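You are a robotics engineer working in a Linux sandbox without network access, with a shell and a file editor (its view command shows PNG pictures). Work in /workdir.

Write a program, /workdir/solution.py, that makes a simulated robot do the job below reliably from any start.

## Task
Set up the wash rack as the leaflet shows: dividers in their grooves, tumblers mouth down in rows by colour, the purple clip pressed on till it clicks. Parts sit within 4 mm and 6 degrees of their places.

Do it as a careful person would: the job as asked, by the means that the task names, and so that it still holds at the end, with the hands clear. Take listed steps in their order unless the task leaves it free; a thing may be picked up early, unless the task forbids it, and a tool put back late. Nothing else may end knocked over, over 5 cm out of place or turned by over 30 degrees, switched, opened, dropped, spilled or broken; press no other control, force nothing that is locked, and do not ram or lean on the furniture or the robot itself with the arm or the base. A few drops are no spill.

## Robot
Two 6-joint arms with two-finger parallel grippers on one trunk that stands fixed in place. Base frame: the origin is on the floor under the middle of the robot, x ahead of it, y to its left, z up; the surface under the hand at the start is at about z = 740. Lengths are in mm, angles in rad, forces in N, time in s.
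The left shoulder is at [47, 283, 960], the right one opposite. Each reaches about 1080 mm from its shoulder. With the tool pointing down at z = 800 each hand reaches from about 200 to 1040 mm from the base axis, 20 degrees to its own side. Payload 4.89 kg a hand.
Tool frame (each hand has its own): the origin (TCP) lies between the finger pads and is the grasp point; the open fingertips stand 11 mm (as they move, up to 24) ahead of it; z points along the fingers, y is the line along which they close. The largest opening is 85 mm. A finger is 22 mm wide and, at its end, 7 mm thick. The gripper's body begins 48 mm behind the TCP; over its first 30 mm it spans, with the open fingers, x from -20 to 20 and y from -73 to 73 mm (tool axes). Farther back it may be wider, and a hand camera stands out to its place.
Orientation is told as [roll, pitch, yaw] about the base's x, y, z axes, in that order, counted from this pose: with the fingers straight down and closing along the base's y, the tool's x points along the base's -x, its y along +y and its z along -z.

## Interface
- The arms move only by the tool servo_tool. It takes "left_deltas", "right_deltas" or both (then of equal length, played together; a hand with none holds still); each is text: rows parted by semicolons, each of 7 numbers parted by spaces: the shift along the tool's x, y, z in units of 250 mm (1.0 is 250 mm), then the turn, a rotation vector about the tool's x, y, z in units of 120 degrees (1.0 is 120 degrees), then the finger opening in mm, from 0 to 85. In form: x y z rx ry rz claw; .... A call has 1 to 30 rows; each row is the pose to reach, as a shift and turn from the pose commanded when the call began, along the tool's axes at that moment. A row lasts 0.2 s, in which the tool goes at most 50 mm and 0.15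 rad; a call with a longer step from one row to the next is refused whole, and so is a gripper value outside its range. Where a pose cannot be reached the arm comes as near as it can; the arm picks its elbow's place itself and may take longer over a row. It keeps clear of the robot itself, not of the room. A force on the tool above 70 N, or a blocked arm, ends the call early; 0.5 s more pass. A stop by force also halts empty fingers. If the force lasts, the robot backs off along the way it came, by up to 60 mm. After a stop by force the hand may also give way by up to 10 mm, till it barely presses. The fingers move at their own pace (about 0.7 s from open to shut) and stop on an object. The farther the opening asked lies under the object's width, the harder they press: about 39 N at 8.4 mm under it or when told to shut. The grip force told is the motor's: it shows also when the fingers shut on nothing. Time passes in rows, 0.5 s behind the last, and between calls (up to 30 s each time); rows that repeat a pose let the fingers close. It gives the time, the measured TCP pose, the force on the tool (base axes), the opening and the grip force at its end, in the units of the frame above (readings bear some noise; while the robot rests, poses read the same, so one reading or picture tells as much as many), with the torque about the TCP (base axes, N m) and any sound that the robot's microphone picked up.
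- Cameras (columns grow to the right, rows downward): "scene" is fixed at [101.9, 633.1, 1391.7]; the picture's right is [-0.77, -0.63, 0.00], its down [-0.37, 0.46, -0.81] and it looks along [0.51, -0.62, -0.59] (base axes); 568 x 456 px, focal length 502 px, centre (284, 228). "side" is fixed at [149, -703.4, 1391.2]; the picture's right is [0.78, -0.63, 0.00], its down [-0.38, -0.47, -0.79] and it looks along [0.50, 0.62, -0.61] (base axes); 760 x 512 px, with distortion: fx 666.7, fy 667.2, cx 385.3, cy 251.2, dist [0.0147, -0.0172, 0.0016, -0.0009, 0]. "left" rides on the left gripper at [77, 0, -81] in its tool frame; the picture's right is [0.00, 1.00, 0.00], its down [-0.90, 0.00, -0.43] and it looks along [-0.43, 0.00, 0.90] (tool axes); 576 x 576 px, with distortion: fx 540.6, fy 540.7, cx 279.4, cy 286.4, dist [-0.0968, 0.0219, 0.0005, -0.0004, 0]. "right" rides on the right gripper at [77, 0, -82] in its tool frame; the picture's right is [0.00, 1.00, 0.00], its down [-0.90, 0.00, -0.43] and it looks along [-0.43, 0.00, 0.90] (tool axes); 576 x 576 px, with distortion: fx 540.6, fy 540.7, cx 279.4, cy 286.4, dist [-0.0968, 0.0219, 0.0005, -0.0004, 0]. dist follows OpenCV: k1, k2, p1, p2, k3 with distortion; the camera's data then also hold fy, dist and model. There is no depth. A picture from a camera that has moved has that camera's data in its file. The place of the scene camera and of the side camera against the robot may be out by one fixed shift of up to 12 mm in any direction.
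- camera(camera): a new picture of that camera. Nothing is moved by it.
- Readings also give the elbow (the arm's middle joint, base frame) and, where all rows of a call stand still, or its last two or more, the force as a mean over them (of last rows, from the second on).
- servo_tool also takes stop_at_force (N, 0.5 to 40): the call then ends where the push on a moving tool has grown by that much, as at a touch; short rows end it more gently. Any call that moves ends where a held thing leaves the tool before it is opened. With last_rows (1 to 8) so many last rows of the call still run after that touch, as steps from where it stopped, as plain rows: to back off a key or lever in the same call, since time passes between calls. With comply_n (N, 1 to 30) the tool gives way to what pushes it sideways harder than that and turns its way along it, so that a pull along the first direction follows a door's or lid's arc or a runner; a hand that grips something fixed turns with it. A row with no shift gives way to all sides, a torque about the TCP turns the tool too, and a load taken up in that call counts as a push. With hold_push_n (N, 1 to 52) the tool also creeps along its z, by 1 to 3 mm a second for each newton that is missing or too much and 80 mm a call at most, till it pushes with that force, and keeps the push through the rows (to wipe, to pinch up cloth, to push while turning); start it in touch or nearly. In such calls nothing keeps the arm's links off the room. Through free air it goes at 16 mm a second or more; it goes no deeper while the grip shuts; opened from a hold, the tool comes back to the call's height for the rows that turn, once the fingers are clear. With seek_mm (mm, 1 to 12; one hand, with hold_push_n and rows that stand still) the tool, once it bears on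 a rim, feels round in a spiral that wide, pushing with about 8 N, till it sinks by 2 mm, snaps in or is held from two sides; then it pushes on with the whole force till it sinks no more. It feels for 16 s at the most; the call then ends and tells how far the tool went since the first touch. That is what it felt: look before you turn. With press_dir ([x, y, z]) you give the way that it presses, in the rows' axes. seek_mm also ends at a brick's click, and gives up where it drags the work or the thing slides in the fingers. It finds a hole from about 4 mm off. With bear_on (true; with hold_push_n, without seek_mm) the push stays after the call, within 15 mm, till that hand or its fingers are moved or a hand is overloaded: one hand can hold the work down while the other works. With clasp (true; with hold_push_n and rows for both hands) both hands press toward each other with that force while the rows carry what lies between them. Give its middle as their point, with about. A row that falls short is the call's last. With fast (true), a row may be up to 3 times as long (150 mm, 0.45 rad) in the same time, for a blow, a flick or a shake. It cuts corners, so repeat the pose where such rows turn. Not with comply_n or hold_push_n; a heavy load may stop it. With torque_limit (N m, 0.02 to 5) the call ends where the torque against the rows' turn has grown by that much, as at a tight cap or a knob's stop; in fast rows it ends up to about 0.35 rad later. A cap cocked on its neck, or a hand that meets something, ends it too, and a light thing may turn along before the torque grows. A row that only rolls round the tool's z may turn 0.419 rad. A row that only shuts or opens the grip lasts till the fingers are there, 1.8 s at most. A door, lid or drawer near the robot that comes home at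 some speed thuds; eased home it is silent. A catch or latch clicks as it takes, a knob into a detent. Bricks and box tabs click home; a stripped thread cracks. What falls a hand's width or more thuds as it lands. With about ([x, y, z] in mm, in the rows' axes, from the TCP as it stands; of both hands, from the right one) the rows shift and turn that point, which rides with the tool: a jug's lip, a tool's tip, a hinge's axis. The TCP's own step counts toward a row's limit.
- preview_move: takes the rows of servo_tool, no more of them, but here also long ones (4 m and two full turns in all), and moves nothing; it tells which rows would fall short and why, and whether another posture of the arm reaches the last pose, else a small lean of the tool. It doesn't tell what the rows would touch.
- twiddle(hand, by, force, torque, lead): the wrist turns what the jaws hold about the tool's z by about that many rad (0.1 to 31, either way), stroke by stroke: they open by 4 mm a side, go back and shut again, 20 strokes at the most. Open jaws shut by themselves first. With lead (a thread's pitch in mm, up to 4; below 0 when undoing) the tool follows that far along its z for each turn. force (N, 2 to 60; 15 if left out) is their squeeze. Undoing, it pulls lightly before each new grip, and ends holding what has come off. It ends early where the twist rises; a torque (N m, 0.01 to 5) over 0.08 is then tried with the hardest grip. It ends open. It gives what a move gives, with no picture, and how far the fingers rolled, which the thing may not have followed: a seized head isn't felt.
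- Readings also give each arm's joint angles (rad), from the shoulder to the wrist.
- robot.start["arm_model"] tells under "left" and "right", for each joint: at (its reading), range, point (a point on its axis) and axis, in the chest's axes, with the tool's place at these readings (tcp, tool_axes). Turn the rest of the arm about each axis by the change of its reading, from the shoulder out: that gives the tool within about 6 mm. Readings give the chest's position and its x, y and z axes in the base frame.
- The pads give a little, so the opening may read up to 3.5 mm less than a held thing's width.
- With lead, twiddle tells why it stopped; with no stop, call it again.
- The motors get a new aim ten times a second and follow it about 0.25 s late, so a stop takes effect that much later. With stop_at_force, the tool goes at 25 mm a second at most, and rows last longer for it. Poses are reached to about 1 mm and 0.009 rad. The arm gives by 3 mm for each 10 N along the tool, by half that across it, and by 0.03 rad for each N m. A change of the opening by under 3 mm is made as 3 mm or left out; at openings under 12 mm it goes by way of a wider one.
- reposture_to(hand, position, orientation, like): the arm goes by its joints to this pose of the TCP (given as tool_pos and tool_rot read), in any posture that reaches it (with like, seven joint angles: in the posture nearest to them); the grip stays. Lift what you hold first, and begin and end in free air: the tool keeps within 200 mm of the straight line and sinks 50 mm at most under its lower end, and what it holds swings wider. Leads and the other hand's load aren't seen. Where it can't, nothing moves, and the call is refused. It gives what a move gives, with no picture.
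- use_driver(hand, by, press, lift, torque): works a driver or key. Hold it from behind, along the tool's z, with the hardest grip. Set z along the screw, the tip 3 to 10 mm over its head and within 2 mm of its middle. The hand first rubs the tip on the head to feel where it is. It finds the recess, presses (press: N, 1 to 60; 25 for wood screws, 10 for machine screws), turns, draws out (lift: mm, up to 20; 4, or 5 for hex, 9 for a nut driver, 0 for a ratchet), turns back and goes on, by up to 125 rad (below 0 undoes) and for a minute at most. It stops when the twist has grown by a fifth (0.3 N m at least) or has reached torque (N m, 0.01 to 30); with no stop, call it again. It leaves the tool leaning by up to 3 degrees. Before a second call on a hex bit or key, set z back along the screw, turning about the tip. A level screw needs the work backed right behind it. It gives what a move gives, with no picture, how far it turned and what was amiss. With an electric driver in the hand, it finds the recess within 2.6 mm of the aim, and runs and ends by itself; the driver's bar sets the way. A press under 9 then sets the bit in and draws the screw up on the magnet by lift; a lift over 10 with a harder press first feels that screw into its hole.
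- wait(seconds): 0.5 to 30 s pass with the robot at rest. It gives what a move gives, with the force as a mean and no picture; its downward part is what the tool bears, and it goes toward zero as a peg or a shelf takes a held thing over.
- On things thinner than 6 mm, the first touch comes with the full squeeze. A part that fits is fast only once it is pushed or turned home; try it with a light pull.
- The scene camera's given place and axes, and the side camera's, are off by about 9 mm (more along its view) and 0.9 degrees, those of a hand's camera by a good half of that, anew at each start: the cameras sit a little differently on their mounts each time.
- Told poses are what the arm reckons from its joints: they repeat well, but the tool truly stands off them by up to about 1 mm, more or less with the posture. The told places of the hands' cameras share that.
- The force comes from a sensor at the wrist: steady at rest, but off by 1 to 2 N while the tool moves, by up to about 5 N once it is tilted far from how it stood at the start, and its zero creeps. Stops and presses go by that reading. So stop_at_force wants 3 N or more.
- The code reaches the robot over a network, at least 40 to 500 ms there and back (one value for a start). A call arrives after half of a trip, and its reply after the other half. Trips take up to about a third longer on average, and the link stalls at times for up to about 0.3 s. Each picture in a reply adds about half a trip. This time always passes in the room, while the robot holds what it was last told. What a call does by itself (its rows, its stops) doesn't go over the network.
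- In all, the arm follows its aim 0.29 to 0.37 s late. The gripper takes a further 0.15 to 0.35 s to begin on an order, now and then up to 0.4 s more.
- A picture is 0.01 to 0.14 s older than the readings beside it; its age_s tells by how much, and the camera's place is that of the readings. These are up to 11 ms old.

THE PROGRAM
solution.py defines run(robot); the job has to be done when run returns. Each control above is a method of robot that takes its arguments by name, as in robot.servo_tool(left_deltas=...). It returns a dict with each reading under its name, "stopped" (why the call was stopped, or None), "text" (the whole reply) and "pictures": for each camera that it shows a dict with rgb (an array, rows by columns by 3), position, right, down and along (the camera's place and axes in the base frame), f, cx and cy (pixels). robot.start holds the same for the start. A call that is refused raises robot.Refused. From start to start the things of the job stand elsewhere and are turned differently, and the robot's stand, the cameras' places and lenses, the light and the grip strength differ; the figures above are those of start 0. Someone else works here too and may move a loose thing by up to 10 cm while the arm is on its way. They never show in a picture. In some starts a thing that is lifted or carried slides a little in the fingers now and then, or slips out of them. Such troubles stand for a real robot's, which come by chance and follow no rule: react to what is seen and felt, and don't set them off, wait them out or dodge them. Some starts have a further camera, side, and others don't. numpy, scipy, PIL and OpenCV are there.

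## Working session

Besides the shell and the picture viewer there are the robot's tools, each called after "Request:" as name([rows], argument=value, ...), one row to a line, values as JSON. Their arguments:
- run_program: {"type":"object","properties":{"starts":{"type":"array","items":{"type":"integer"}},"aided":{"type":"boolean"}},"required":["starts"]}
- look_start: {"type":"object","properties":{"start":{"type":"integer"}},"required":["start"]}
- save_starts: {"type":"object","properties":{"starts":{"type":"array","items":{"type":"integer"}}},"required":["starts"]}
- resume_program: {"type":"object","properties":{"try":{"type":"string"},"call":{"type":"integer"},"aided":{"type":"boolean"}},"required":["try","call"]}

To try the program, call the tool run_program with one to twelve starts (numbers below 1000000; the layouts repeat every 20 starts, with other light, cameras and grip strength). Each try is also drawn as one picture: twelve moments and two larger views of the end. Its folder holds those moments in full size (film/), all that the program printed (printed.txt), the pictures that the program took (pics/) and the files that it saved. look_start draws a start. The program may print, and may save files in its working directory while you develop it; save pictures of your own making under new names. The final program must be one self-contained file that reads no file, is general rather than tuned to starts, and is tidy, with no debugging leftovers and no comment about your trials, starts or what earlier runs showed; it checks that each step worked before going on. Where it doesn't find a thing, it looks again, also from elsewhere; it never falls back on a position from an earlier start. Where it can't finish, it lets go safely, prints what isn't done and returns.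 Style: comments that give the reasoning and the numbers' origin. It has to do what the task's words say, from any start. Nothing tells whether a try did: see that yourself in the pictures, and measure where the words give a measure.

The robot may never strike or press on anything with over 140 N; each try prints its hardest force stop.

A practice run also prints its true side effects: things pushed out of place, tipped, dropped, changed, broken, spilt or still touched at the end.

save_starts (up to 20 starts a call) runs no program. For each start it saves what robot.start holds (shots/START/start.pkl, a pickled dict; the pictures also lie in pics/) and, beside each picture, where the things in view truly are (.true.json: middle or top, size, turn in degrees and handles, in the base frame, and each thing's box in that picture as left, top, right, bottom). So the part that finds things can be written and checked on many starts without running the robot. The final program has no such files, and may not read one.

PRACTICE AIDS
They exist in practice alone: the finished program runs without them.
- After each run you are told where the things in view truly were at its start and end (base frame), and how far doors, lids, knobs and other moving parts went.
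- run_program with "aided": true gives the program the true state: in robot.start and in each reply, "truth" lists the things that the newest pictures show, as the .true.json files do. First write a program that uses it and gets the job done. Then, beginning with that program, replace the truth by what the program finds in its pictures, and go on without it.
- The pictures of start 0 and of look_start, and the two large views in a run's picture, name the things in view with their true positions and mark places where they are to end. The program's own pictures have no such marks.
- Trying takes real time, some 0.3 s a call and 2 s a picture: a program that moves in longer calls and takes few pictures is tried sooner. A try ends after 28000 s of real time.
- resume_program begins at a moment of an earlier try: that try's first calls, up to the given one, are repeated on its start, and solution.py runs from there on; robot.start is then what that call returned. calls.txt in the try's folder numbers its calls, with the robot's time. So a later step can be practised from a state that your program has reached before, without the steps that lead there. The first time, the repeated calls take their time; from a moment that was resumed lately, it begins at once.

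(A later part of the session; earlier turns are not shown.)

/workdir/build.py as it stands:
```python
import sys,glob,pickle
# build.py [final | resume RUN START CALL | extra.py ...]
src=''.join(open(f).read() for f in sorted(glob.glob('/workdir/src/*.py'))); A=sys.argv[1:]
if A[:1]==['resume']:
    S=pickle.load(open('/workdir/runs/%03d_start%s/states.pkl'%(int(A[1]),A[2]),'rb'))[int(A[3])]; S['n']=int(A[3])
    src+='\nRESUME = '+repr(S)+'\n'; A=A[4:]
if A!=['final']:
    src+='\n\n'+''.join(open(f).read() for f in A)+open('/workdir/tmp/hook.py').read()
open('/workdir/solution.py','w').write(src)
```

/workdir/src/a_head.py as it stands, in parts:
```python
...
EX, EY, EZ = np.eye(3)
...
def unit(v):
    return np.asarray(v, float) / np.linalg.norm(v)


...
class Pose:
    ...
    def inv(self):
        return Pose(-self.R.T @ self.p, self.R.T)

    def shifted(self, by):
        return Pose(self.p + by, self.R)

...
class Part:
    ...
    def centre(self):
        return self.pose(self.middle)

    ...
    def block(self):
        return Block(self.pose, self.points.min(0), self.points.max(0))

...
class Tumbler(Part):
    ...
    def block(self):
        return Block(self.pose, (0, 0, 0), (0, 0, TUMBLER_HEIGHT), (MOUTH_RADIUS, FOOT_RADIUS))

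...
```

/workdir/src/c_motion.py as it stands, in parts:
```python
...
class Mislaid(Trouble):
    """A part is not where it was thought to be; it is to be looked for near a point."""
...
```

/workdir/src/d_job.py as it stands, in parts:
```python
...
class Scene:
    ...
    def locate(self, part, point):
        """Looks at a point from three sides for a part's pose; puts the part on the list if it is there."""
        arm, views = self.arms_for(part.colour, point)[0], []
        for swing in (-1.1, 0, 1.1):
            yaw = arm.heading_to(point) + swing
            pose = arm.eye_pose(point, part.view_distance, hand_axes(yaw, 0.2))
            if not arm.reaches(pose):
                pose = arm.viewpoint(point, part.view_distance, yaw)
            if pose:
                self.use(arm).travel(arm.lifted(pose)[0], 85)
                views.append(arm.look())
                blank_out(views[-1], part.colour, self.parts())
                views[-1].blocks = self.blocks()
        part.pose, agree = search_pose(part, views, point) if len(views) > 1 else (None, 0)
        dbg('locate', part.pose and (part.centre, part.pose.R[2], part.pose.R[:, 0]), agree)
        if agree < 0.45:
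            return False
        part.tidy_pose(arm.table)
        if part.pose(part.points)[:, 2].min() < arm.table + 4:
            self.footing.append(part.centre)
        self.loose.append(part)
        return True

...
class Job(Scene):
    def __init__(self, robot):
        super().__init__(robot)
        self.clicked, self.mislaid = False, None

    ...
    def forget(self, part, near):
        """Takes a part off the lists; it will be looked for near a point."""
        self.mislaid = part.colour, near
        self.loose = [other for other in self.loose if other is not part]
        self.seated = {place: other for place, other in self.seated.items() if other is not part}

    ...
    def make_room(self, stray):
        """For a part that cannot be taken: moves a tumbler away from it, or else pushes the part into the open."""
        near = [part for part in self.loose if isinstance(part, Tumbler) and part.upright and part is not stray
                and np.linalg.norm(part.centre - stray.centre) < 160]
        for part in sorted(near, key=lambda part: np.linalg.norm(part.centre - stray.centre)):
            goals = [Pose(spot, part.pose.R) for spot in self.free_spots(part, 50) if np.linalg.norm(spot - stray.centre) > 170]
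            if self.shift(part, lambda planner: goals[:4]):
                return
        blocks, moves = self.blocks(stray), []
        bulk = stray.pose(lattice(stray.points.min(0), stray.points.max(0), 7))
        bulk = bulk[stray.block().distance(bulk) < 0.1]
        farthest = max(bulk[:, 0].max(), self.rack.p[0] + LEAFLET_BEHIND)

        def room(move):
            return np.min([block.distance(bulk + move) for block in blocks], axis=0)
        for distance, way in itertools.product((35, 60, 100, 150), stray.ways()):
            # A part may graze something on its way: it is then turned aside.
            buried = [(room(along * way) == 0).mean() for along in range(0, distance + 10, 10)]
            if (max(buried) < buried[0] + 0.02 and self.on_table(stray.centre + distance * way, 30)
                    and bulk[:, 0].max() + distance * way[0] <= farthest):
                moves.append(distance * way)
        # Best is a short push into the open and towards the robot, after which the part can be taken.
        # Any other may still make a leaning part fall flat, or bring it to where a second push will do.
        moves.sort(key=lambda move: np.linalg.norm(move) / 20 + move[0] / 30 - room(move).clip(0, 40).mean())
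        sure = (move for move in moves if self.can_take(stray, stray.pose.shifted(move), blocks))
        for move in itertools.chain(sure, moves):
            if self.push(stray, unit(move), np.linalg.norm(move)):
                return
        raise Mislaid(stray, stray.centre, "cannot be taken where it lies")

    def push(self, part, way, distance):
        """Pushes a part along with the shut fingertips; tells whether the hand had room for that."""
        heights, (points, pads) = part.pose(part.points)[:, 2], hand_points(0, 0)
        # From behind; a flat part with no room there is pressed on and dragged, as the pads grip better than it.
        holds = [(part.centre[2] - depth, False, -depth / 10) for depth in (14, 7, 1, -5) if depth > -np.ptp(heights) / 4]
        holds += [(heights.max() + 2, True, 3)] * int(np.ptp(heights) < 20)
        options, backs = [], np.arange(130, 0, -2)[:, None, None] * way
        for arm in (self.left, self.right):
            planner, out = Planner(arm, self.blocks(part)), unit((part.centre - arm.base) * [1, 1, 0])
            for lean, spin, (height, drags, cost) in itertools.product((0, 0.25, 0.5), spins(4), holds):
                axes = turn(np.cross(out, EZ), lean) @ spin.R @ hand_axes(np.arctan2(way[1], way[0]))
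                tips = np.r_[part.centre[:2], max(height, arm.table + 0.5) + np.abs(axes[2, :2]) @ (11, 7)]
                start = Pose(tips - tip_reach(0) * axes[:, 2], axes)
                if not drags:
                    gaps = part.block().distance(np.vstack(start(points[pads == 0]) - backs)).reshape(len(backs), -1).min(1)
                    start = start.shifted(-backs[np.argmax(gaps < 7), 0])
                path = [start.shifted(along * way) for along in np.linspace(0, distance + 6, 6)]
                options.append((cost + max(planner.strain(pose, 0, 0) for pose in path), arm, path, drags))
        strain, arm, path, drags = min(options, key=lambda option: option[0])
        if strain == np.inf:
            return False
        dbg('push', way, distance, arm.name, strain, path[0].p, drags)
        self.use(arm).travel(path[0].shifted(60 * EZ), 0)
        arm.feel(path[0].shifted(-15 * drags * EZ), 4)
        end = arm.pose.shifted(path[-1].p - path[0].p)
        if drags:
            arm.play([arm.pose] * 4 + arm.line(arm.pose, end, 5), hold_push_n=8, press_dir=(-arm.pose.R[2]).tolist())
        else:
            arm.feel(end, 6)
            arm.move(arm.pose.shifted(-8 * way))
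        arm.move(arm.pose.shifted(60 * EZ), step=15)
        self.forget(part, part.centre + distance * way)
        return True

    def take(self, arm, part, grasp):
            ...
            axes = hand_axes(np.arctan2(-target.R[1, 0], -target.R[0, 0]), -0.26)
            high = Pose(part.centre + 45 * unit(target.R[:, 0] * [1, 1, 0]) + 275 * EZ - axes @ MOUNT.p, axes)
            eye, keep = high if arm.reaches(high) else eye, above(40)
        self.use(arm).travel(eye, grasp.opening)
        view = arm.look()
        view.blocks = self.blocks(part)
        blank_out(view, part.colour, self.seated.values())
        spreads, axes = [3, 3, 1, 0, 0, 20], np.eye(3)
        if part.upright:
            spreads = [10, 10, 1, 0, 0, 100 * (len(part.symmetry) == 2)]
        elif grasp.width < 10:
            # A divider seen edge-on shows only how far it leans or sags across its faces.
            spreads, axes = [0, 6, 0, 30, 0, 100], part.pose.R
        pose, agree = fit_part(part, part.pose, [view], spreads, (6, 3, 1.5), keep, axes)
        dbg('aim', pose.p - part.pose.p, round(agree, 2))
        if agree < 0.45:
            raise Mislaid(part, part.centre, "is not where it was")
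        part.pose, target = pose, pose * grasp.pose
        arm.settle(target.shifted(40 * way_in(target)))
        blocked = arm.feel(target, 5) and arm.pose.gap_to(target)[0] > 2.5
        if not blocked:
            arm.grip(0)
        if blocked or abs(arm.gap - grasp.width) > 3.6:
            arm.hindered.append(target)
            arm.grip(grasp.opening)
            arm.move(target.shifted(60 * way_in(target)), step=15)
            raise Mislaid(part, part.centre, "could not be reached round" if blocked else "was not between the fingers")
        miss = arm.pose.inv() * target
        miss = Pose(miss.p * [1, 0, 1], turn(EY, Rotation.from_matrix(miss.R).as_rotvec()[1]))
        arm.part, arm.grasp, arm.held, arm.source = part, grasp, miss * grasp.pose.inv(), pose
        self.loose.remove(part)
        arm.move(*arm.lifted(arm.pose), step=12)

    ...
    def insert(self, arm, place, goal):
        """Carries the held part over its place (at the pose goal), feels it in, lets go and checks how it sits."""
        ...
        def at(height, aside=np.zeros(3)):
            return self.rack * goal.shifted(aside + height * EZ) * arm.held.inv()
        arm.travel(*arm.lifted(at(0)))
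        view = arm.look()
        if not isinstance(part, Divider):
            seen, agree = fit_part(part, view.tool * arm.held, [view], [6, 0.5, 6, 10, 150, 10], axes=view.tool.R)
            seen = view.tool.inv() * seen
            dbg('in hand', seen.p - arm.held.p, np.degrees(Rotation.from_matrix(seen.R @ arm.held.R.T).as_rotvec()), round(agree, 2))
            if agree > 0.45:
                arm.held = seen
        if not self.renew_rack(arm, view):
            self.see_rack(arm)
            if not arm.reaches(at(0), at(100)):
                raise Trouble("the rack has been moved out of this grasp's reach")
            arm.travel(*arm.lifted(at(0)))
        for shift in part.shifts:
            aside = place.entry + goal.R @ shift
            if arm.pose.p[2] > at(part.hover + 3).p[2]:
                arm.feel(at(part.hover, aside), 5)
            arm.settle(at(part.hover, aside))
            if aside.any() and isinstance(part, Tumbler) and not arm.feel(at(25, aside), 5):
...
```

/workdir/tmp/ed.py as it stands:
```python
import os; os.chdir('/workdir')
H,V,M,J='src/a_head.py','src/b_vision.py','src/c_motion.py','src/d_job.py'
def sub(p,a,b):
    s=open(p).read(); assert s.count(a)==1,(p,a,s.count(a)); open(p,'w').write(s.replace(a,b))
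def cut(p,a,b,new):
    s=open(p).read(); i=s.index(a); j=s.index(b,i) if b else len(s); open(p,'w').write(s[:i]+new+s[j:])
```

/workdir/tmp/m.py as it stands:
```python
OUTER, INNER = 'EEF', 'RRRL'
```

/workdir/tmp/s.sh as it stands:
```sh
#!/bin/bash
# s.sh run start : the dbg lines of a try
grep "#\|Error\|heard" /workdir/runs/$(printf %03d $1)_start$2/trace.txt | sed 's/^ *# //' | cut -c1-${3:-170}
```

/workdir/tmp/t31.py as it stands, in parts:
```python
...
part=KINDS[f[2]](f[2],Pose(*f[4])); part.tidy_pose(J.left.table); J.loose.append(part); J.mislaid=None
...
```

View /workdir/tmp/b.png

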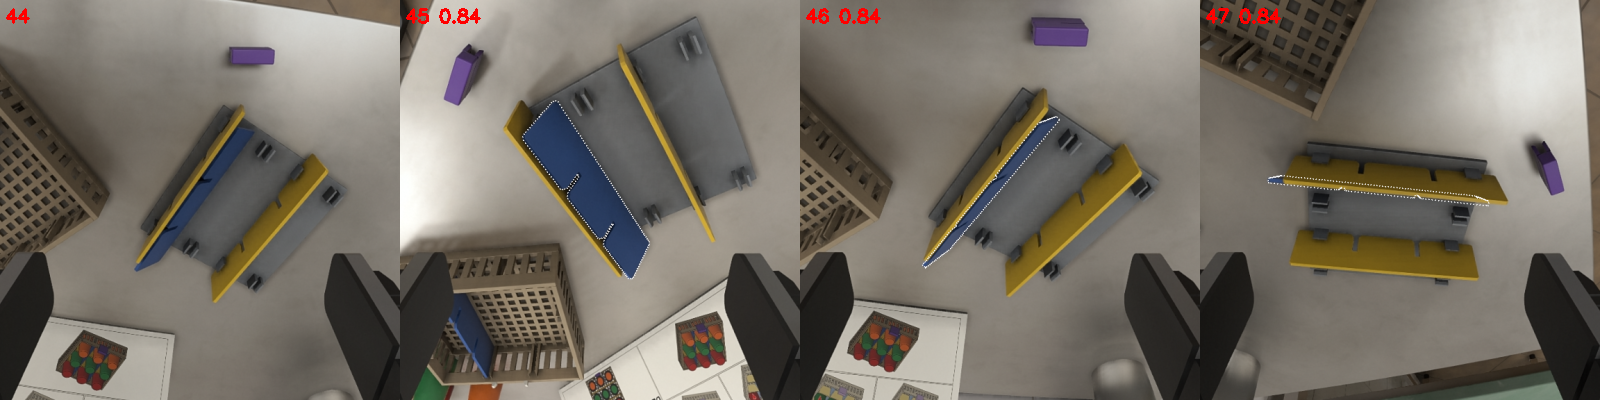

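View /workdir/tmp/a.png

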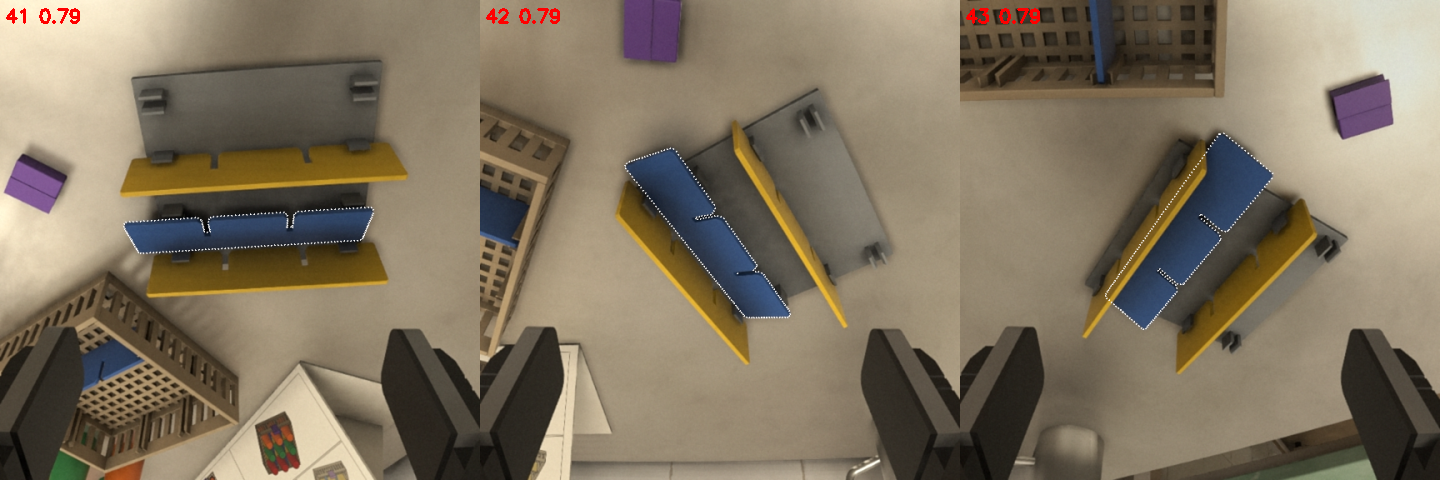

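```bash
cd /workdir && for d in runs/01[3-9]_* runs/02*; do grep -H -A4 -E "TROUBLE the (blue|yellow) divider slipped" $d/trace.txt 2>/dev/null | grep -q . && { echo "== $d"; grep "#" $d/trace.txt | grep -v "# rack\|# hunt\|# stock\|# aim" | grep -B1 -A2 -E "TROUBLE the (blue|yellow) divider slipped" | cut -c1-170; }; done 2>/dev/null | head -120
```

```text
== runs/014_start27
   # plan yellow 100.72 left [ 0.  0. -1.] [ 0.  0. -1.] [ 0.    0.   46.16] 28
   # TROUBLE the yellow divider slipped out of the hand
   # locate (array([887.49, 393.38, 770.72]), array([-0.,  0.,  1.]), array([ 0.98, -0.18, -0.  ])) 0.8744625967325881
   # plan yellow 0.73 left [-0. -0. -1.] [ 0.  0. -1.] [ 0.    0.   46.16] 28
== runs/015_start1
   # plan blue 1.89 left [ 0.19 -0.66 -0.73] [ 0.  0. -1.] [ 0.    0.   46.16] 28
   # TROUBLE the blue divider slipped out of the hand
   # locate (array([712.37,  38.04, 777.76]), array([-0.31, -0.95, -0.02]), array([-0.43, -0.85, -0.31])) 0.7183570829840737
   # plan blue 102.98 left [ 0.  0. -1.] [ 0.  0. -1.] [ 0.    0.   63.16] 28
--
   # plan blue 2.77 left [ 0.  0. -1.] [ 0.  0. -1.] [ 0.    0.   63.16] 28
   # TROUBLE the blue divider slipped out of the hand
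   # locate (array([805.15, 290.93, 771.12]), array([-0., -0.,  1.]), array([ 0.86,  0.52, -0.  ])) 0.8732394366197183
   # plan blue 5.41 left [-0.  0. -1.] [ 0.  0. -1.] [-15.     0.    56.16] 17
== runs/015_start4
   # plan blue 100.33 left [ 0.  0. -1.] [ 0.  0. -1.] [ 0.    0.   46.16] 28
   # TROUBLE the blue divider slipped out of the hand
   # locate (array([770.8 , 450.21, 771.93]), array([-0.,  0.,  1.]), array([-0.99, -0.12, -0.  ])) 0.9416590701914311
   # plan blue 0.34 left [ 0. -0. -1.] [ 0.  0. -1.] [ 0.    0.   46.16] 28
   # TROUBLE the blue divider slipped out of the hand
   # locate (array([770.89, 449.63, 772.14]), array([-0.,  0.,  1.]), array([-0.99, -0.12, -0.  ])) 0.9325432999088423
   # plan blue 0.33 left [-0. -0. -1.] [ 0.  0. -1.] [ 0.    0.   46.16] 28
== runs/016_start1
   # hand over left 6.244481856367027 [88.  15.3 26. ] 70.0 1.8194620646752622 [ 0.    0.   46.16]
   # TROUBLE the blue divider slipped out of the hand
   # locate (array([ 627.93, -131.18,  773.8 ]), array([-0.21, -0.88, -0.43]), array([-0.97,  0.07, -0.21])) 0.9240196078431373
   # hand over right 11.126066341843925 [-75.03  20.02  26.  ] 61.0 1.9937811499813296 [ 0.    0.   46.16]
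== runs/016_start4
   # plan blue 0.33 left [ 0.  0. -1.] [ 0.  0. -1.] [ 0.    0.   46.16] 28
   # TROUBLE the blue divider slipped out of the hand
   # locate (array([770.36, 449.58, 771.88]), array([-0.,  0.,  1.]), array([-0.99, -0.12, -0.  ])) 0.9399454049135578
   # plan blue 0.34 left [-0.  0. -1.] [ 0.  0. -1.] [ 0.    0.   46.16] 28
== runs/016_start9
   # plan blue 0.23 left [ 0.  0. -1.] [ 0.  0. -1.] [ 0.    0.   46.16] 28
   # TROUBLE the blue divider slipped out of the hand
   # locate (array([728.34, 250.15, 771.46]), array([ 0., -0.,  1.]), array([-0.91,  0.41,  0.  ])) 0.9625818521983162
   # plan blue 0.25 left [ 0. -0. -1.] [ 0.  0. -1.] [ 0.    0.   46.16] 28
== runs/017_start36
   # plan blue 0.37 left [ 0.  0. -1.] [ 0.  0. -1.] [ 0.    0.   46.16] 28
   # TROUBLE the blue divider slipped out of the hand
   # locate (array([790.21, 466.12, 771.64]), array([-0.,  0.,  1.]), array([ 0.98, -0.21, -0.  ])) 0.9637750238322211
   # plan blue 0.39 left [ 0. -0. -1.] [ 0.  0. -1.] [ 0.    0.   46.16] 28
== runs/018_start1
   # plan blue 0.42 left [ 0.  0. -1.] [ 0.  0. -1.] [ 0.    0.   46.16] 28
   # TROUBLE the blue divider slipped out of the hand
   # locate (array([712.43, 380.56, 771.4 ]), array([0., 0., 1.]), array([-0.86, -0.5 ,  0.  ])) 0.9363891487371375
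   # plan blue 0.4 left [-0.  0. -1.] [ 0.  0. -1.] [ 0.    0.   46.16] 28
--
   # plan blue 0.6 left [ 0.  0. -1.] [ 0.  0. -1.] [ 0.    0.   46.16] 28
   # TROUBLE the blue divider slipped out of the hand
   # locate (array([762.52, 293.45, 771.12]), array([0., 0., 1.]), array([-0.87, -0.5 ,  0.  ])) 0.9303435114503816
   # plan blue 0.59 left [ 0. -0. -1.] [ 0.  0. -1.] [ 0.    0.   46.16] 28
== runs/018_start2
   # plan yellow 0.31 left [ 0.  0. -1.] [ 0.  0. -1.] [ 0.    0.   46.16] 28
   # TROUBLE the yellow divider slipped out of the hand
   # locate (array([702.86, 104.07, 753.54]), array([ 0.  , -0.88, -0.48]), array([-0.99, -0.15,  0.  ])) 0.9088495575221239
   # TROUBLE the yellow divider cannot be taken where it lies
== runs/018_start4
   # plan yellow 0.14 left [ 0.  0. -1.] [ 0.  0. -1.] [ 0.    0.   46.16] 28
   # TROUBLE the yellow divider slipped out of the hand
   # locate (array([786.18, 300.5 , 772.2 ]), array([-0.,  0.,  1.]), array([-0.99, -0.12, -0.  ])) 0.8611361587015329
   # plan yellow 0.14 left [-0.  0. -1.] [ 0.  0. -1.] [ 0.    0.   46.16] 28
--
   # plan yellow 0.18 left [ 0.  0. -1.] [ 0.  0. -1.] [ 0.    0.   46.16] 28
   # TROUBLE the yellow divider slipped out of the hand
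   # locate (array([776.84, 399.91, 772.34]), array([-0., -0.,  1.]), array([-0.99, -0.11, -0.  ])) 0.9785604900459418
   # plan yellow 0.18 left [ 0.  0. -1.] [ 0.  0. -1.] [ 0.    0.   46.16] 28
   # TROUBLE the yellow divider slipped out of the hand
   # locate (array([777.42, 387.98, 779.3 ]), array([-0.  ,  0.48,  0.88]), array([ 0.99,  0.12, -0.  ])) 0.7989031078610603
   # plan yellow 1.24 left [-0.06  0.48 -0.88] [ 0.  0. -1.] [ 0.    0.   46.16] 28
== runs/021_start12
   # hand over left 12.400107196759881 [-18.   20.3  26. ] 70.0 4.03600067665652 [55.    0.   46.16]
   # TROUBLE the blue divider slipped out of the hand
   # locate (array([750.05, 187.24, 799.65]), array([0., 1., 0.]), array([-1.  , -0.09,  0.  ])) 0.8990081154192967
   # hand over left 3.6032903280847965 [56.  10.3 26. ] 70.0 2.4437535091442495 [-15.     0.    46.16]
== runs/021_start14
   # hand over left 6.062759675265083 [88.  18.8 26. ] 70.0 1.979650130085565 [ 0.    0.   46.16]
   # TROUBLE the blue divider slipped out of the hand
   # locate (array([680.73, 143.38, 780.36]), array([ 0.3 , -0.95,  0.02]), array([0.69, 0.66, 0.3 ])) 0.7963258785942492
   # hand over left 3.795769971182578 [56.  15.3 26. ] 70.0 2.585354582975202 [-15.     0.    46.16]
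--
   # hand over left 12.24324163296801 [-94.16   9.56  30.51] 66.7336926004717 1.9126813051515192 [ 0.    0.   46.16]
   # TROUBLE the yellow divider slipped out of the hand
   # locate (array([704.65, 346.13, 772.62]), array([ 0., -0.,  1.]), array([0.99, 0.12, 0.  ])) 0.9769959404600812
   # plan yellow 0.21 left [ 0. -0. -1.] [ 0.  0. -1.] [ 0.    0.   46.16] 28
== runs/021_start15
   # hand over left 22.35013825987023 [84.87  9.58 21.22] 57.305388767733255 1.9793447487994693 [ 0.    0.   46.16]
   # TROUBLE the yellow divider slipped out of the hand
   # locate (array([727.18,  53.72, 753.36]), array([-0.  ,  0.86, -0.51]), array([ 1.  , -0.01, -0.  ])) 0.8944911297852475
   # push [-1.    0.01  0.  ] 35.0 left -1.202046597639014 [847.17  51.93 763.74] False
== runs/021_start3
   # INJECT blue L
   # TROUBLE the blue divider slipped out of the hand
   # locate (array([742.33, 305.73, 771.09]), array([0., 0., 1.]), array([-1.  , -0.02,  0.  ])) 0.9644707623982235
   # plan blue 1.58 left [ 0.  0. -1.] [ 0.  0. -1.] [ 0.    0.   46.16] 28
== runs/021_start7
   # hand over left 13.027845065806714 [-18.   20.3  26. ] 70.0 5.131976097069657 [55.    0.   46.16]
   # TROUBLE the yellow divider slipped out of the hand
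   # locate (array([768.23, 161.38, 802.41]), array([ 0.04, -1.  ,  0.01]), array([-0.98,  0.19,  0.04])) 0.8163592622293504
   # hand over left 3.394662778833996 [-88.   10.3  26. ] 70.0 3.6022999521832024 [-5.98  0.   45.41]
== runs/022_start0
   # hand over left 5.597242775617662 [72.  18.8 26. ] 70.0 1.9662872691042734 [ 0.    0.   46.16]
   # TROUBLE the blue divider slipped out of the hand
   # locate (array([601.79, 428.36, 741.87]), array([0., 1., 0.]), array([-0.97, -0.23,  0.  ])) 0.8300970873786407
   # hand over left 5.384310283539957 [56.  18.8 26. ] 70.0 2.5726388891452823 [-15.     0.    46.16]
   # TROUBLE the blue divider slipped out of the hand
   # locate (array([599.15, 420.16, 745.08]), array([-0.  ,  0.99, -0.13]), array([-0.93, -0.38, -0.  ])) 0.7983805668016194
   # hand over left 7.046978672768071 [72.   15.93 24.3 ] 70.13072832838238 1.9662872691042734 [ 0.    0.   46.16]
== runs/022_start1
   # plan blue 2.29 left [ 0. -0. -1.] [ 0.  0. -1.] [ 0.    0.   46.16] 17
   # TROUBLE the blue divider slipped out of the hand
   # locate (array([760.81, 271.65, 758.4 ]), array([-0.  , -0.9 ,  0.43]), array([ 0.87,  0.5 , -0.  ])) 0.7859778597785978
   # push [-0.87 -0.5   0.  ] 150.0 left 1.9919772097652069 [858.9  332.85 790.03] False
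== runs/022_start2
   # hand over left 8.96344983584296 [88.    7.37 29.52] 57.661321918991405 1.955732762151607 [ 0.    0.   46.16]
   # TROUBLE the yellow divider slipped out of the hand
   # locate (array([727.74,  75.74, 745.  ]), array([0.03, 0.99, 0.11]), array([-0.99,  0.11,  0.03])) 0.9065326633165829
   # hand over left 6.954643425875428 [-88.    15.85  27.74] 70.12609696453889 1.955732762151607 [ 0.    0.   46.16]
```

```bash
cd /workdir && python - <<'E'
import sys; sys.path.insert(0,'/workdir/tmp')
from ed import *
sub(J,'''        if part.upright:
            spreads = [10, 10, 1, 0, 0, 100 * (len(part.symmetry) == 2)]
        elif grasp.width < 10:
            # A divider seen edge-on shows only how far it leans or sags across its faces.
''','''        edge_on = grasp.width < 10 and not part.upright
        if part.upright:
            spreads = [10, 10, 1, 0, 0, 100 * (len(part.symmetry) == 2)]
        elif edge_on:
            # A divider seen edge-on shows only how far it is off across its faces; what it leans on may even hide it.
''')
sub(J,'''        if agree < 0.45:
            raise Mislaid(part, part.centre, "is not where it was")
        part.pose, target = pose, pose * grasp.pose
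''','''        if agree > 0.45:
            part.pose, target = pose, pose * grasp.pose
        elif not edge_on:
            raise Mislaid(part, part.centre, "is not where it was")
''')
sub(J,'miss * grasp.pose.inv(), pose\n','miss * grasp.pose.inv(), part.pose\n')
sub(J,'holds += [(heights.max() + 2, True, 3)] * int(np.ptp(heights) < 20)','holds += [(min(heights.max() + 2, part.centre[2] + 9), True, 3)] * int(np.ptp(heights) < 32)')
sub(J,'''                    start = start.shifted(-backs[np.argmax(gaps < 7), 0])
''','''                    if gaps.min() > 0:
                        continue
                    start = start.shifted(-backs[np.argmax(gaps < 7), 0])
''')
sub(J,'''        strain, arm, path, drags = min(options, key=lambda option: option[0])
        if strain == np.inf:
            return False
''','''        strain, arm, path, drags = min(options, key=lambda option: option[0], default=[np.inf] * 4)
        if strain == np.inf:
            return False
''')
sub(J,'''            if self.push(stray, unit(move), np.linalg.norm(move)):
                return
''','''            # A push that has left the part where it was is not made again.
            mark = np.r_[stray.centre, move]
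            if all(np.linalg.norm(mark - made) > 8 for made in self.pushes) and self.push(stray, move):
                self.pushes.append(mark)
                return
''')
sub(J,'''    def push(self, part, way, distance):
        """Pushes a part along with the shut fingertips; tells whether the hand had room for that."""
''','''    def push(self, part, move):
        """Pushes a part along with the shut fingertips; tells whether the hand had room for that."""
        way, distance = unit(move), np.linalg.norm(move)
''')
sub(J,'self.forget(part, part.centre + distance * way)','self.forget(part, part.centre + move)')
sub(J,'self.clicked, self.mislaid = False, None','self.clicked, self.mislaid, self.pushes = False, None, []')
E
cat tmp/t31.py; cd tmp; python t31.py 1 22
```

```text
import lib
from lib import *
# t31.py start run : what the job would do next with the stray that was located last
s,n=int(sys.argv[1]),int(sys.argv[2])
F=pickle.load(open(rundir(s,n)+'/fits.pkl','rb'))
J=jobat(s,n,10**6)
f=max([f for f in F if f[1]>1][-4:],key=lambda f:f[5])
part=KINDS[f[2]](f[2],Pose(*f[4])); part.tidy_pose(J.left.table); J.loose.append(part); J.mislaid=None
class Done(Exception): pass
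def stop(*a): raise Done()
Job.take=stop; Arm.travel=stop; Job.take_stock=lambda *a:None
t=time.time()
try: st=J.next_step(); st[0](*st[1:])
except Done: pass
except Trouble as e: print('FAIL',e)
print(part.centre,time.time()-t)
   # push [-0.87 -0.5   0.  ] 150.0 left 2.0767281222315024 [859.16 332.67 789.47] False
[761.08 271.46 757.84] 4.322214365005493
```

```bash
cd /workdir && python - <<'E'
import sys; sys.path.insert(0,'/workdir/tmp')
from ed import *
sub(J,'''                    gaps = part.block().distance(np.vstack(start(points[pads == 0]) - backs)).reshape(len(backs), -1).min(1)
''','''                    # Even 2.5 mm higher, the fingers have to meet the part; they start 7 mm short of it.
                    fingers = start(points[pads == 0]) + 2.5 * EZ - backs
                    gaps = part.block().distance(np.vstack(fingers)).reshape(len(backs), -1).min(1)
''')
E
cd tmp; python t31.py 1 22; python t31.py 2 18; python t31.py 3 18; python t31.py 7 18; python t31.py 11 18
```

```text
   # push [-0.87 -0.5   0.  ] 150.0 left 3.493857650302281 [859.16 332.67 783.47] False
[761.08 271.46 757.84] 4.23639178276062
[702.88 103.91 753.93] 0.0006909370422363281
   # shift orange 3.6 [-0.05 -0.02 -1.  ] [-0.09 -0.54 -0.83] [597.43 197.45 769.24] [ 1.    0.   -0.08]
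[857.43  74.59 845.6 ] 14.28288984298706
   # push [1.   0.07 0.  ] 60.0 right -0.3532399148417704 [810.41 -78.9  776.61] False
[875.75 -72.13 764.64] 11.995002746582031
   # shift green 0.36 [ 0.  0. -1.] [ 0.  0. -1.] [ 727.4  -299.89  740.95] [0. 0. 1.]
[ 583.4  -145.11  764.87] 9.451088905334473
```

```bash
cd /workdir && cat tmp/inj2.py; echo "DROPS = lambda rng: (4, int(rng.integers(5,9)), int(rng.integers(9,14))); SHARE=(0.0,1.0); LAST=99" > tmp/m.py; python build.py tmp/inj2.py tmp/m.py; rm -rf runs/00[1-6]_* ; du -sh runs
```

```text
# practice only: opens the hand at a random point of the carry, for the parts listed in DROPS (numbers of seated parts)
_insert = Job.insert
_DONE = set()
def _insert_or_drop(J, arm, place, goal):
    rng = np.random.default_rng(int(abs(arm.fix[0] * 1e5)) + len(J.seated))
    global DROPS
    if callable(DROPS): DROPS = DROPS(rng)
    if len(J.seated) in DROPS and len(J.seated) not in _DONE:
        _DONE.add(len(J.seated))
        part = arm.part
        a, b = arm.lifted(arm.pose, goal * arm.held.inv())
        path = arm.line(a, b, 10)
        share = rng.uniform(*SHARE)
        dbg('INJECT', part.colour, round(share, 2))
        arm.move(a, path[int(share * (len(path) - 1))]); arm.part = None; arm.grip(min(85, arm.grasp.width + 25))
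        raise Mislaid(part, arm.pose.p, 'was dropped for practice')
    return _insert(J, arm, place, goal)
Job.insert = _insert_or_drop
_ns = Job.next_step
Job.next_step = lambda J: None if len(J.seated) > LAST and not J.mislaid else _ns(J)
6.5G	runs
```

Request:
run_program(starts=[3,7,11,12,13,14,15,16,17,18,19,10])

```text
start 3: the program ran to its end; ended at 1371 s after 533 calls; force stops 0; side effects: none; picture: runs/023_start3/film.png
truly, at the start (base frame, mm): 
truly, at the end (base frame, mm): wash rack middle [761.0, 49.0, 774.0], turned 127.0 degrees; divider middle [781.0, 20.0, 771.0], turned 36.0 degrees; divider middle [732.0, 28.0, 771.0], turned -53.0 degrees; divider middle [740.0, 77.0, 771.0], turned 36.0 degrees; divider middle [789.0, 69.0, 771.0], turned -53.0 degrees; tumbler middle [664.0, 63.0, 789.0], turned -141.0 degrees; tumbler middle [746.0, -50.0, 789.0], turned -65.0 degrees; tumbler middle [705.0, 8.0, 789.0], turned 98.0 degrees; tumbler middle [719.0, 104.0, 789.0], turned -117.0 degrees; tumbler middle [803.0, -7.0, 789.0], turned -40.0 degrees; tumbler middle [761.0, 49.0, 789.0], turned -92.0 degrees; tumbler middle [859.0, 34.0, 789.0], turned -56.0 degrees; tumbler middle [775.0, 147.0, 789.0], turned 81.0 degrees; tumbler middle [817.0, 90.0, 789.0], turned -148.0 degrees; rack clip middle [846.0, 112.0, 802.0], turned -53.0 degrees
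Trouble: the purple clip was dropped for practice
Trouble: the red tumbler was dropped for practice
Trouble: the orange tumbler was dropped for practice
Trouble: the orange tumbler slipped out of the hand
The rack is set up.

start 7: the program ran to its end; ended at 942 s after 459 calls; force stops 0; side effects: none; picture: runs/023_start7/film.png
truly, at the start (base frame, mm): 
truly, at the end (base frame, mm): wash rack middle [812.0, 79.0, 774.0], turned -9.0 degrees; divider middle [778.0, 85.0, 771.0], turned -99.0 degrees; divider middle [807.0, 45.0, 771.0], turned -9.0 degrees; divider middle [847.0, 74.0, 771.0], turned -99.0 degrees; divider middle [818.0, 114.0, 771.0], turned -9.0 degrees; tumbler middle [824.0, 149.0, 789.0], turned -101.0 degrees; tumbler middle [894.0, 138.0, 789.0], turned -129.0 degrees; tumbler middle [753.0, 159.0, 789.0], turned -134.0 degrees; tumbler middle [812.0, 80.0, 789.0], turned -77.0 degrees; tumbler middle [743.0, 89.0, 789.0], turned -106.0 degrees; tumbler middle [882.0, 68.0, 789.0], turned -116.0 degrees; tumbler middle [801.0, 11.0, 789.0], turned 14.0 degrees; tumbler middle [870.0, 0.0, 789.0], turned -54.0 degrees; tumbler middle [732.0, 21.0, 789.0], turned 9.0 degrees; rack clip middle [796.0, -26.0, 802.0], turned -9.0 degrees
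Trouble: the purple clip was dropped for practice
Trouble: the red tumbler was dropped for practice
Trouble: the green tumbler was not between the fingers
Trouble: the green tumbler was dropped for practice
The rack is set up.

start 11: the program ran to its end; ended at 933 s after 436 calls; force stops 0; side effects: none; picture: runs/023_start11/film.png
truly, at the start (base frame, mm): 
truly, at the end (base frame, mm): wash rack middle [729.0, 66.0, 774.0], turned 101.0 degrees; divider middle [736.0, 32.0, 771.0], turned 12.0 degrees; divider middle [695.0, 59.0, 771.0], turned -79.0 degrees; divider middle [723.0, 100.0, 771.0], turned 12.0 degrees; divider middle [764.0, 73.0, 771.0], turned -78.0 degrees; tumbler middle [647.0, 121.0, 789.0], turned -32.0 degrees; tumbler middle [662.0, 53.0, 789.0], turned -83.0 degrees; tumbler middle [675.0, -15.0, 789.0], turned -58.0 degrees; tumbler middle [729.0, 67.0, 789.0], turned -165.0 degrees; tumbler middle [743.0, -2.0, 789.0], turned -59.0 degrees; tumbler middle [716.0, 135.0, 789.0], turned 6.0 degrees; tumbler middle [812.0, 13.0, 789.0], turned -57.0 degrees; tumbler middle [785.0, 149.0, 789.0], turned -66.0 degrees; tumbler middle [798.0, 81.0, 789.0], turned -76.0 degrees; rack clip middle [833.0, 87.0, 802.0], turned -78.0 degrees
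Trouble: the purple clip was dropped for practice
Trouble: the green tumbler was dropped for practice
Trouble: the green tumbler was dropped for practice
The rack is set up.

start 12: the program ran to its end; ended at 1288 s after 532 calls; force stops 0; side effects: none; picture: runs/023_start12/film.png
truly, at the start (base frame, mm): 
truly, at the end (base frame, mm): wash rack middle [681.0, -30.0, 774.0], turned -113.0 degrees; divider middle [695.0, 3.0, 771.0], turned -23.0 degrees; divider middle [649.0, -17.0, 771.0], turned -113.0 degrees; divider middle [668.0, -62.0, 771.0], turned -23.0 degrees; divider middle [714.0, -44.0, 771.0], turned -113.0 degrees; tumbler middle [719.0, -120.0, 789.0], turned 1.0 degrees; tumbler middle [774.0, 9.0, 789.0], turned -99.0 degrees; tumbler middle [746.0, -56.0, 789.0], turned -19.0 degrees; tumbler middle [654.0, -94.0, 789.0], turned 58.0 degrees; tumbler middle [683.0, -30.0, 789.0], turned -85.0 degrees; tumbler middle [708.0, 35.0, 789.0], turned -132.0 degrees; tumbler middle [589.0, -67.0, 789.0], turned -19.0 degrees; tumbler middle [644.0, 61.0, 789.0], turned -108.0 degrees; tumbler middle [617.0, -4.0, 789.0], turned -102.0 degrees; rack clip middle [583.0, 11.0, 802.0], turned -112.0 degrees
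Trouble: the purple clip was dropped for practice
Trouble: the green tumbler was dropped for practice
Trouble: the green tumbler slipped out of the hand
Trouble: the green tumbler slipped out of the hand
Trouble: the orange tumbler was dropped for practice
Trouble: the orange tumbler slipped out of the hand
The rack is set up.

start 13: the program ran to its end; ended at 670 s after 192 calls; force stops 0; side effects: none; picture: runs/023_start13/film.png
truly, at the start (base frame, mm): 
truly, at the end (base frame, mm): 
Trouble: the purple clip was dropped for practice
Trouble: the purple clip cannot be taken where it lies
Trouble: the purple clip cannot be taken where it lies
Trouble: the purple clip cannot be taken where it lies
Trouble: the purple clip cannot be taken where it lies
Trouble: the purple clip cannot be taken where it lies
Not done: purple clip, red tumbler, red tumbler, red tumbler, green tumbler, green tumbler, green tumbler, orange tumbler, orange tumbler, orange tumbler, the clip's click

start 14: the program ran to its end; ended at 1006 s after 409 calls; force stops 0; side effects: none; picture: runs/023_start14/film.png
truly, at the start (base frame, mm): 
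truly, at the end (base frame, mm): wash rack middle [674.0, 97.0, 774.0], turned -161.0 degrees; divider middle [707.0, 108.0, 771.0], turned -71.0 degrees; divider middle [662.0, 130.0, 771.0], turned 18.0 degrees; divider middle [641.0, 86.0, 771.0], turned -71.0 degrees; divider middle [685.0, 63.0, 771.0], turned 19.0 degrees; tumbler middle [696.0, 31.0, 789.0], turned -86.0 degrees; tumbler middle [630.0, 8.0, 789.0], turned -134.0 degrees; tumbler middle [763.0, 52.0, 789.0], turned -75.0 degrees; tumbler middle [608.0, 75.0, 789.0], turned -151.0 degrees; tumbler middle [740.0, 120.0, 789.0], turned -103.0 degrees; tumbler middle [674.0, 97.0, 789.0], turned -30.0 degrees; tumbler middle [719.0, 186.0, 789.0], turned 23.0 degrees; tumbler middle [651.0, 164.0, 789.0], turned -8.0 degrees; tumbler middle [586.0, 140.0, 789.0], turned -56.0 degrees; rack clip middle [640.0, 197.0, 802.0], turned -161.0 degrees
Trouble: the purple clip was dropped for practice
Trouble: the red tumbler slipped out of the hand
Trouble: the red tumbler was dropped for practice
Trouble: the green tumbler was dropped for practice
The rack is set up.

start 15: the program did not end by itself; ended at 142 s after 68 calls; force stops 0; side effects: none; picture: runs/023_start15/film.png
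truly, at the start (base frame, mm): 
truly, at the end (base frame, mm):

start 16: the simulator could not run this start; take another

start 17: the program ran to its end; ended at 1066 s after 499 calls; force stops 0; side effects: none; picture: runs/023_start17/film.png
truly, at the start (base frame, mm): 
truly, at the end (base frame, mm): wash rack middle [718.0, -48.0, 774.0], turned 155.0 degrees; divider middle [750.0, -63.0, 771.0], turned -115.0 degrees; divider middle [733.0, -16.0, 771.0], turned -25.0 degrees; divider middle [687.0, -33.0, 771.0], turned -115.0 degrees; divider middle [704.0, -80.0, 771.0], turned -25.0 degrees; tumbler middle [689.0, -111.0, 789.0], turned -94.0 degrees; tumbler middle [625.0, -82.0, 789.0], turned -112.0 degrees; tumbler middle [753.0, -141.0, 789.0], turned -132.0 degrees; tumbler middle [719.0, -47.0, 789.0], turned -80.0 degrees; tumbler middle [781.0, -76.0, 789.0], turned -25.0 degrees; tumbler middle [655.0, -19.0, 789.0], turned 112.0 degrees; tumbler middle [811.0, -14.0, 789.0], turned -21.0 degrees; tumbler middle [683.0, 45.0, 789.0], turned -116.0 degrees; tumbler middle [748.0, 17.0, 789.0], turned -7.0 degrees; rack clip middle [763.0, 48.0, 802.0], turned 155.0 degrees
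Trouble: the purple clip was dropped for practice
Trouble: the purple clip was not between the fingers
Trouble: the red tumbler was dropped for practice
Trouble: the green tumbler was dropped for practice
The rack is set up.

start 18: the program did not end by itself; ended at 164 s after 86 calls; force stops 0; side effects: tr upper0 is still touched; picture: runs/023_start18/film.png
truly, at the start (base frame, mm): 
truly, at the end (base frame, mm):

start 19: the program ran to its end; ended at 1183 s after 584 calls; force stops 0; side effects: none; picture: runs/023_start19/film.png
truly, at the start (base frame, mm): 
truly, at the end (base frame, mm): wash rack middle [707.0, -118.0, 774.0], turned -72.0 degrees; divider middle [696.0, -85.0, 771.0], turned 18.0 degrees; divider middle [674.0, -129.0, 771.0], turned -72.0 degrees; divider middle [717.0, -152.0, 771.0], turned 18.0 degrees; divider middle [740.0, -107.0, 771.0], turned -72.0 degrees; tumbler middle [774.0, -96.0, 789.0], turned -25.0 degrees; tumbler middle [794.0, -162.0, 789.0], turned -119.0 degrees; tumbler middle [752.0, -29.0, 789.0], turned 40.0 degrees; tumbler middle [727.0, -184.0, 789.0], turned -162.0 degrees; tumbler middle [685.0, -51.0, 789.0], turned -80.0 degrees; tumbler middle [707.0, -117.0, 789.0], turned -43.0 degrees; tumbler middle [661.0, -205.0, 789.0], turned -106.0 degrees; tumbler middle [641.0, -138.0, 789.0], turned -53.0 degrees; tumbler middle [618.0, -71.0, 789.0], turned -27.0 degrees; rack clip middle [606.0, -150.0, 802.0], turned -72.0 degrees
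Trouble: the blue divider slipped out of the hand
Trouble: the purple clip was dropped for practice
Trouble: the red tumbler was dropped for practice
Trouble: the green tumbler slipped out of the hand
Trouble: the green tumbler slipped out of the hand
Trouble: the green tumbler slipped out of the hand
Trouble: the orange tumbler was dropped for practice
The rack is set up.

start 10: the program ran to its end; ended at 796 s after 206 calls; force stops 0; side effects: none; picture: runs/023_start10/film.png
truly, at the start (base frame, mm): 
truly, at the end (base frame, mm): 
Trouble: the yellow divider slipped out of the hand
Trouble: the purple clip was dropped for practice
Trouble: the purple clip cannot be taken where it lies
Trouble: the purple clip cannot be taken where it lies
Trouble: the purple clip cannot be taken where it lies
Trouble: the purple clip cannot be taken where it lies
Trouble: the purple clip cannot be taken where it lies
Not done: purple clip, red tumbler, red tumbler, red tumbler, green tumbler, green tumbler, green tumbler, orange tumbler, orange tumbler, orange tumbler, the clip's click
```

```bash
cd /workdir && for s in 13 10; do bash tmp/s.sh 23 $s | grep -v "^rack" | sed -n '/INJECT/,+5p'; grep PIC runs/023_start$s/trace.txt | tail -1; done
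```

```text
INJECT purple 0.94
TROUBLE the purple clip was dropped for practice
hunt purple [742.    14.5  739.82] [array([738., -38., 770.])]
locate (array([735.86, -35.07, 763.82]), array([-0.  , -0.01, -1.  ]), array([ 0.04, -1.  , -0.  ])) 0.6281512605042017
TROUBLE the purple clip cannot be taken where it lies
hunt purple [735.86 -35.07 739.82] [array([738., -38., 770.])]
190 PIC 59 left
INJECT purple 0.59
TROUBLE the purple clip was dropped for practice
hunt purple [770.7   66.7  739.37] [array([728.,  50., 769.])]
locate (array([728.27,  48.96, 763.  ]), array([-0.,  0., -1.]), array([-0.56,  0.83, -0.  ])) 0.7653508771929824
TROUBLE the purple clip cannot be taken where it lies
hunt purple [728.27  48.96 739.37] [array([728.,  50., 769.])]
204 PIC 64 left
```

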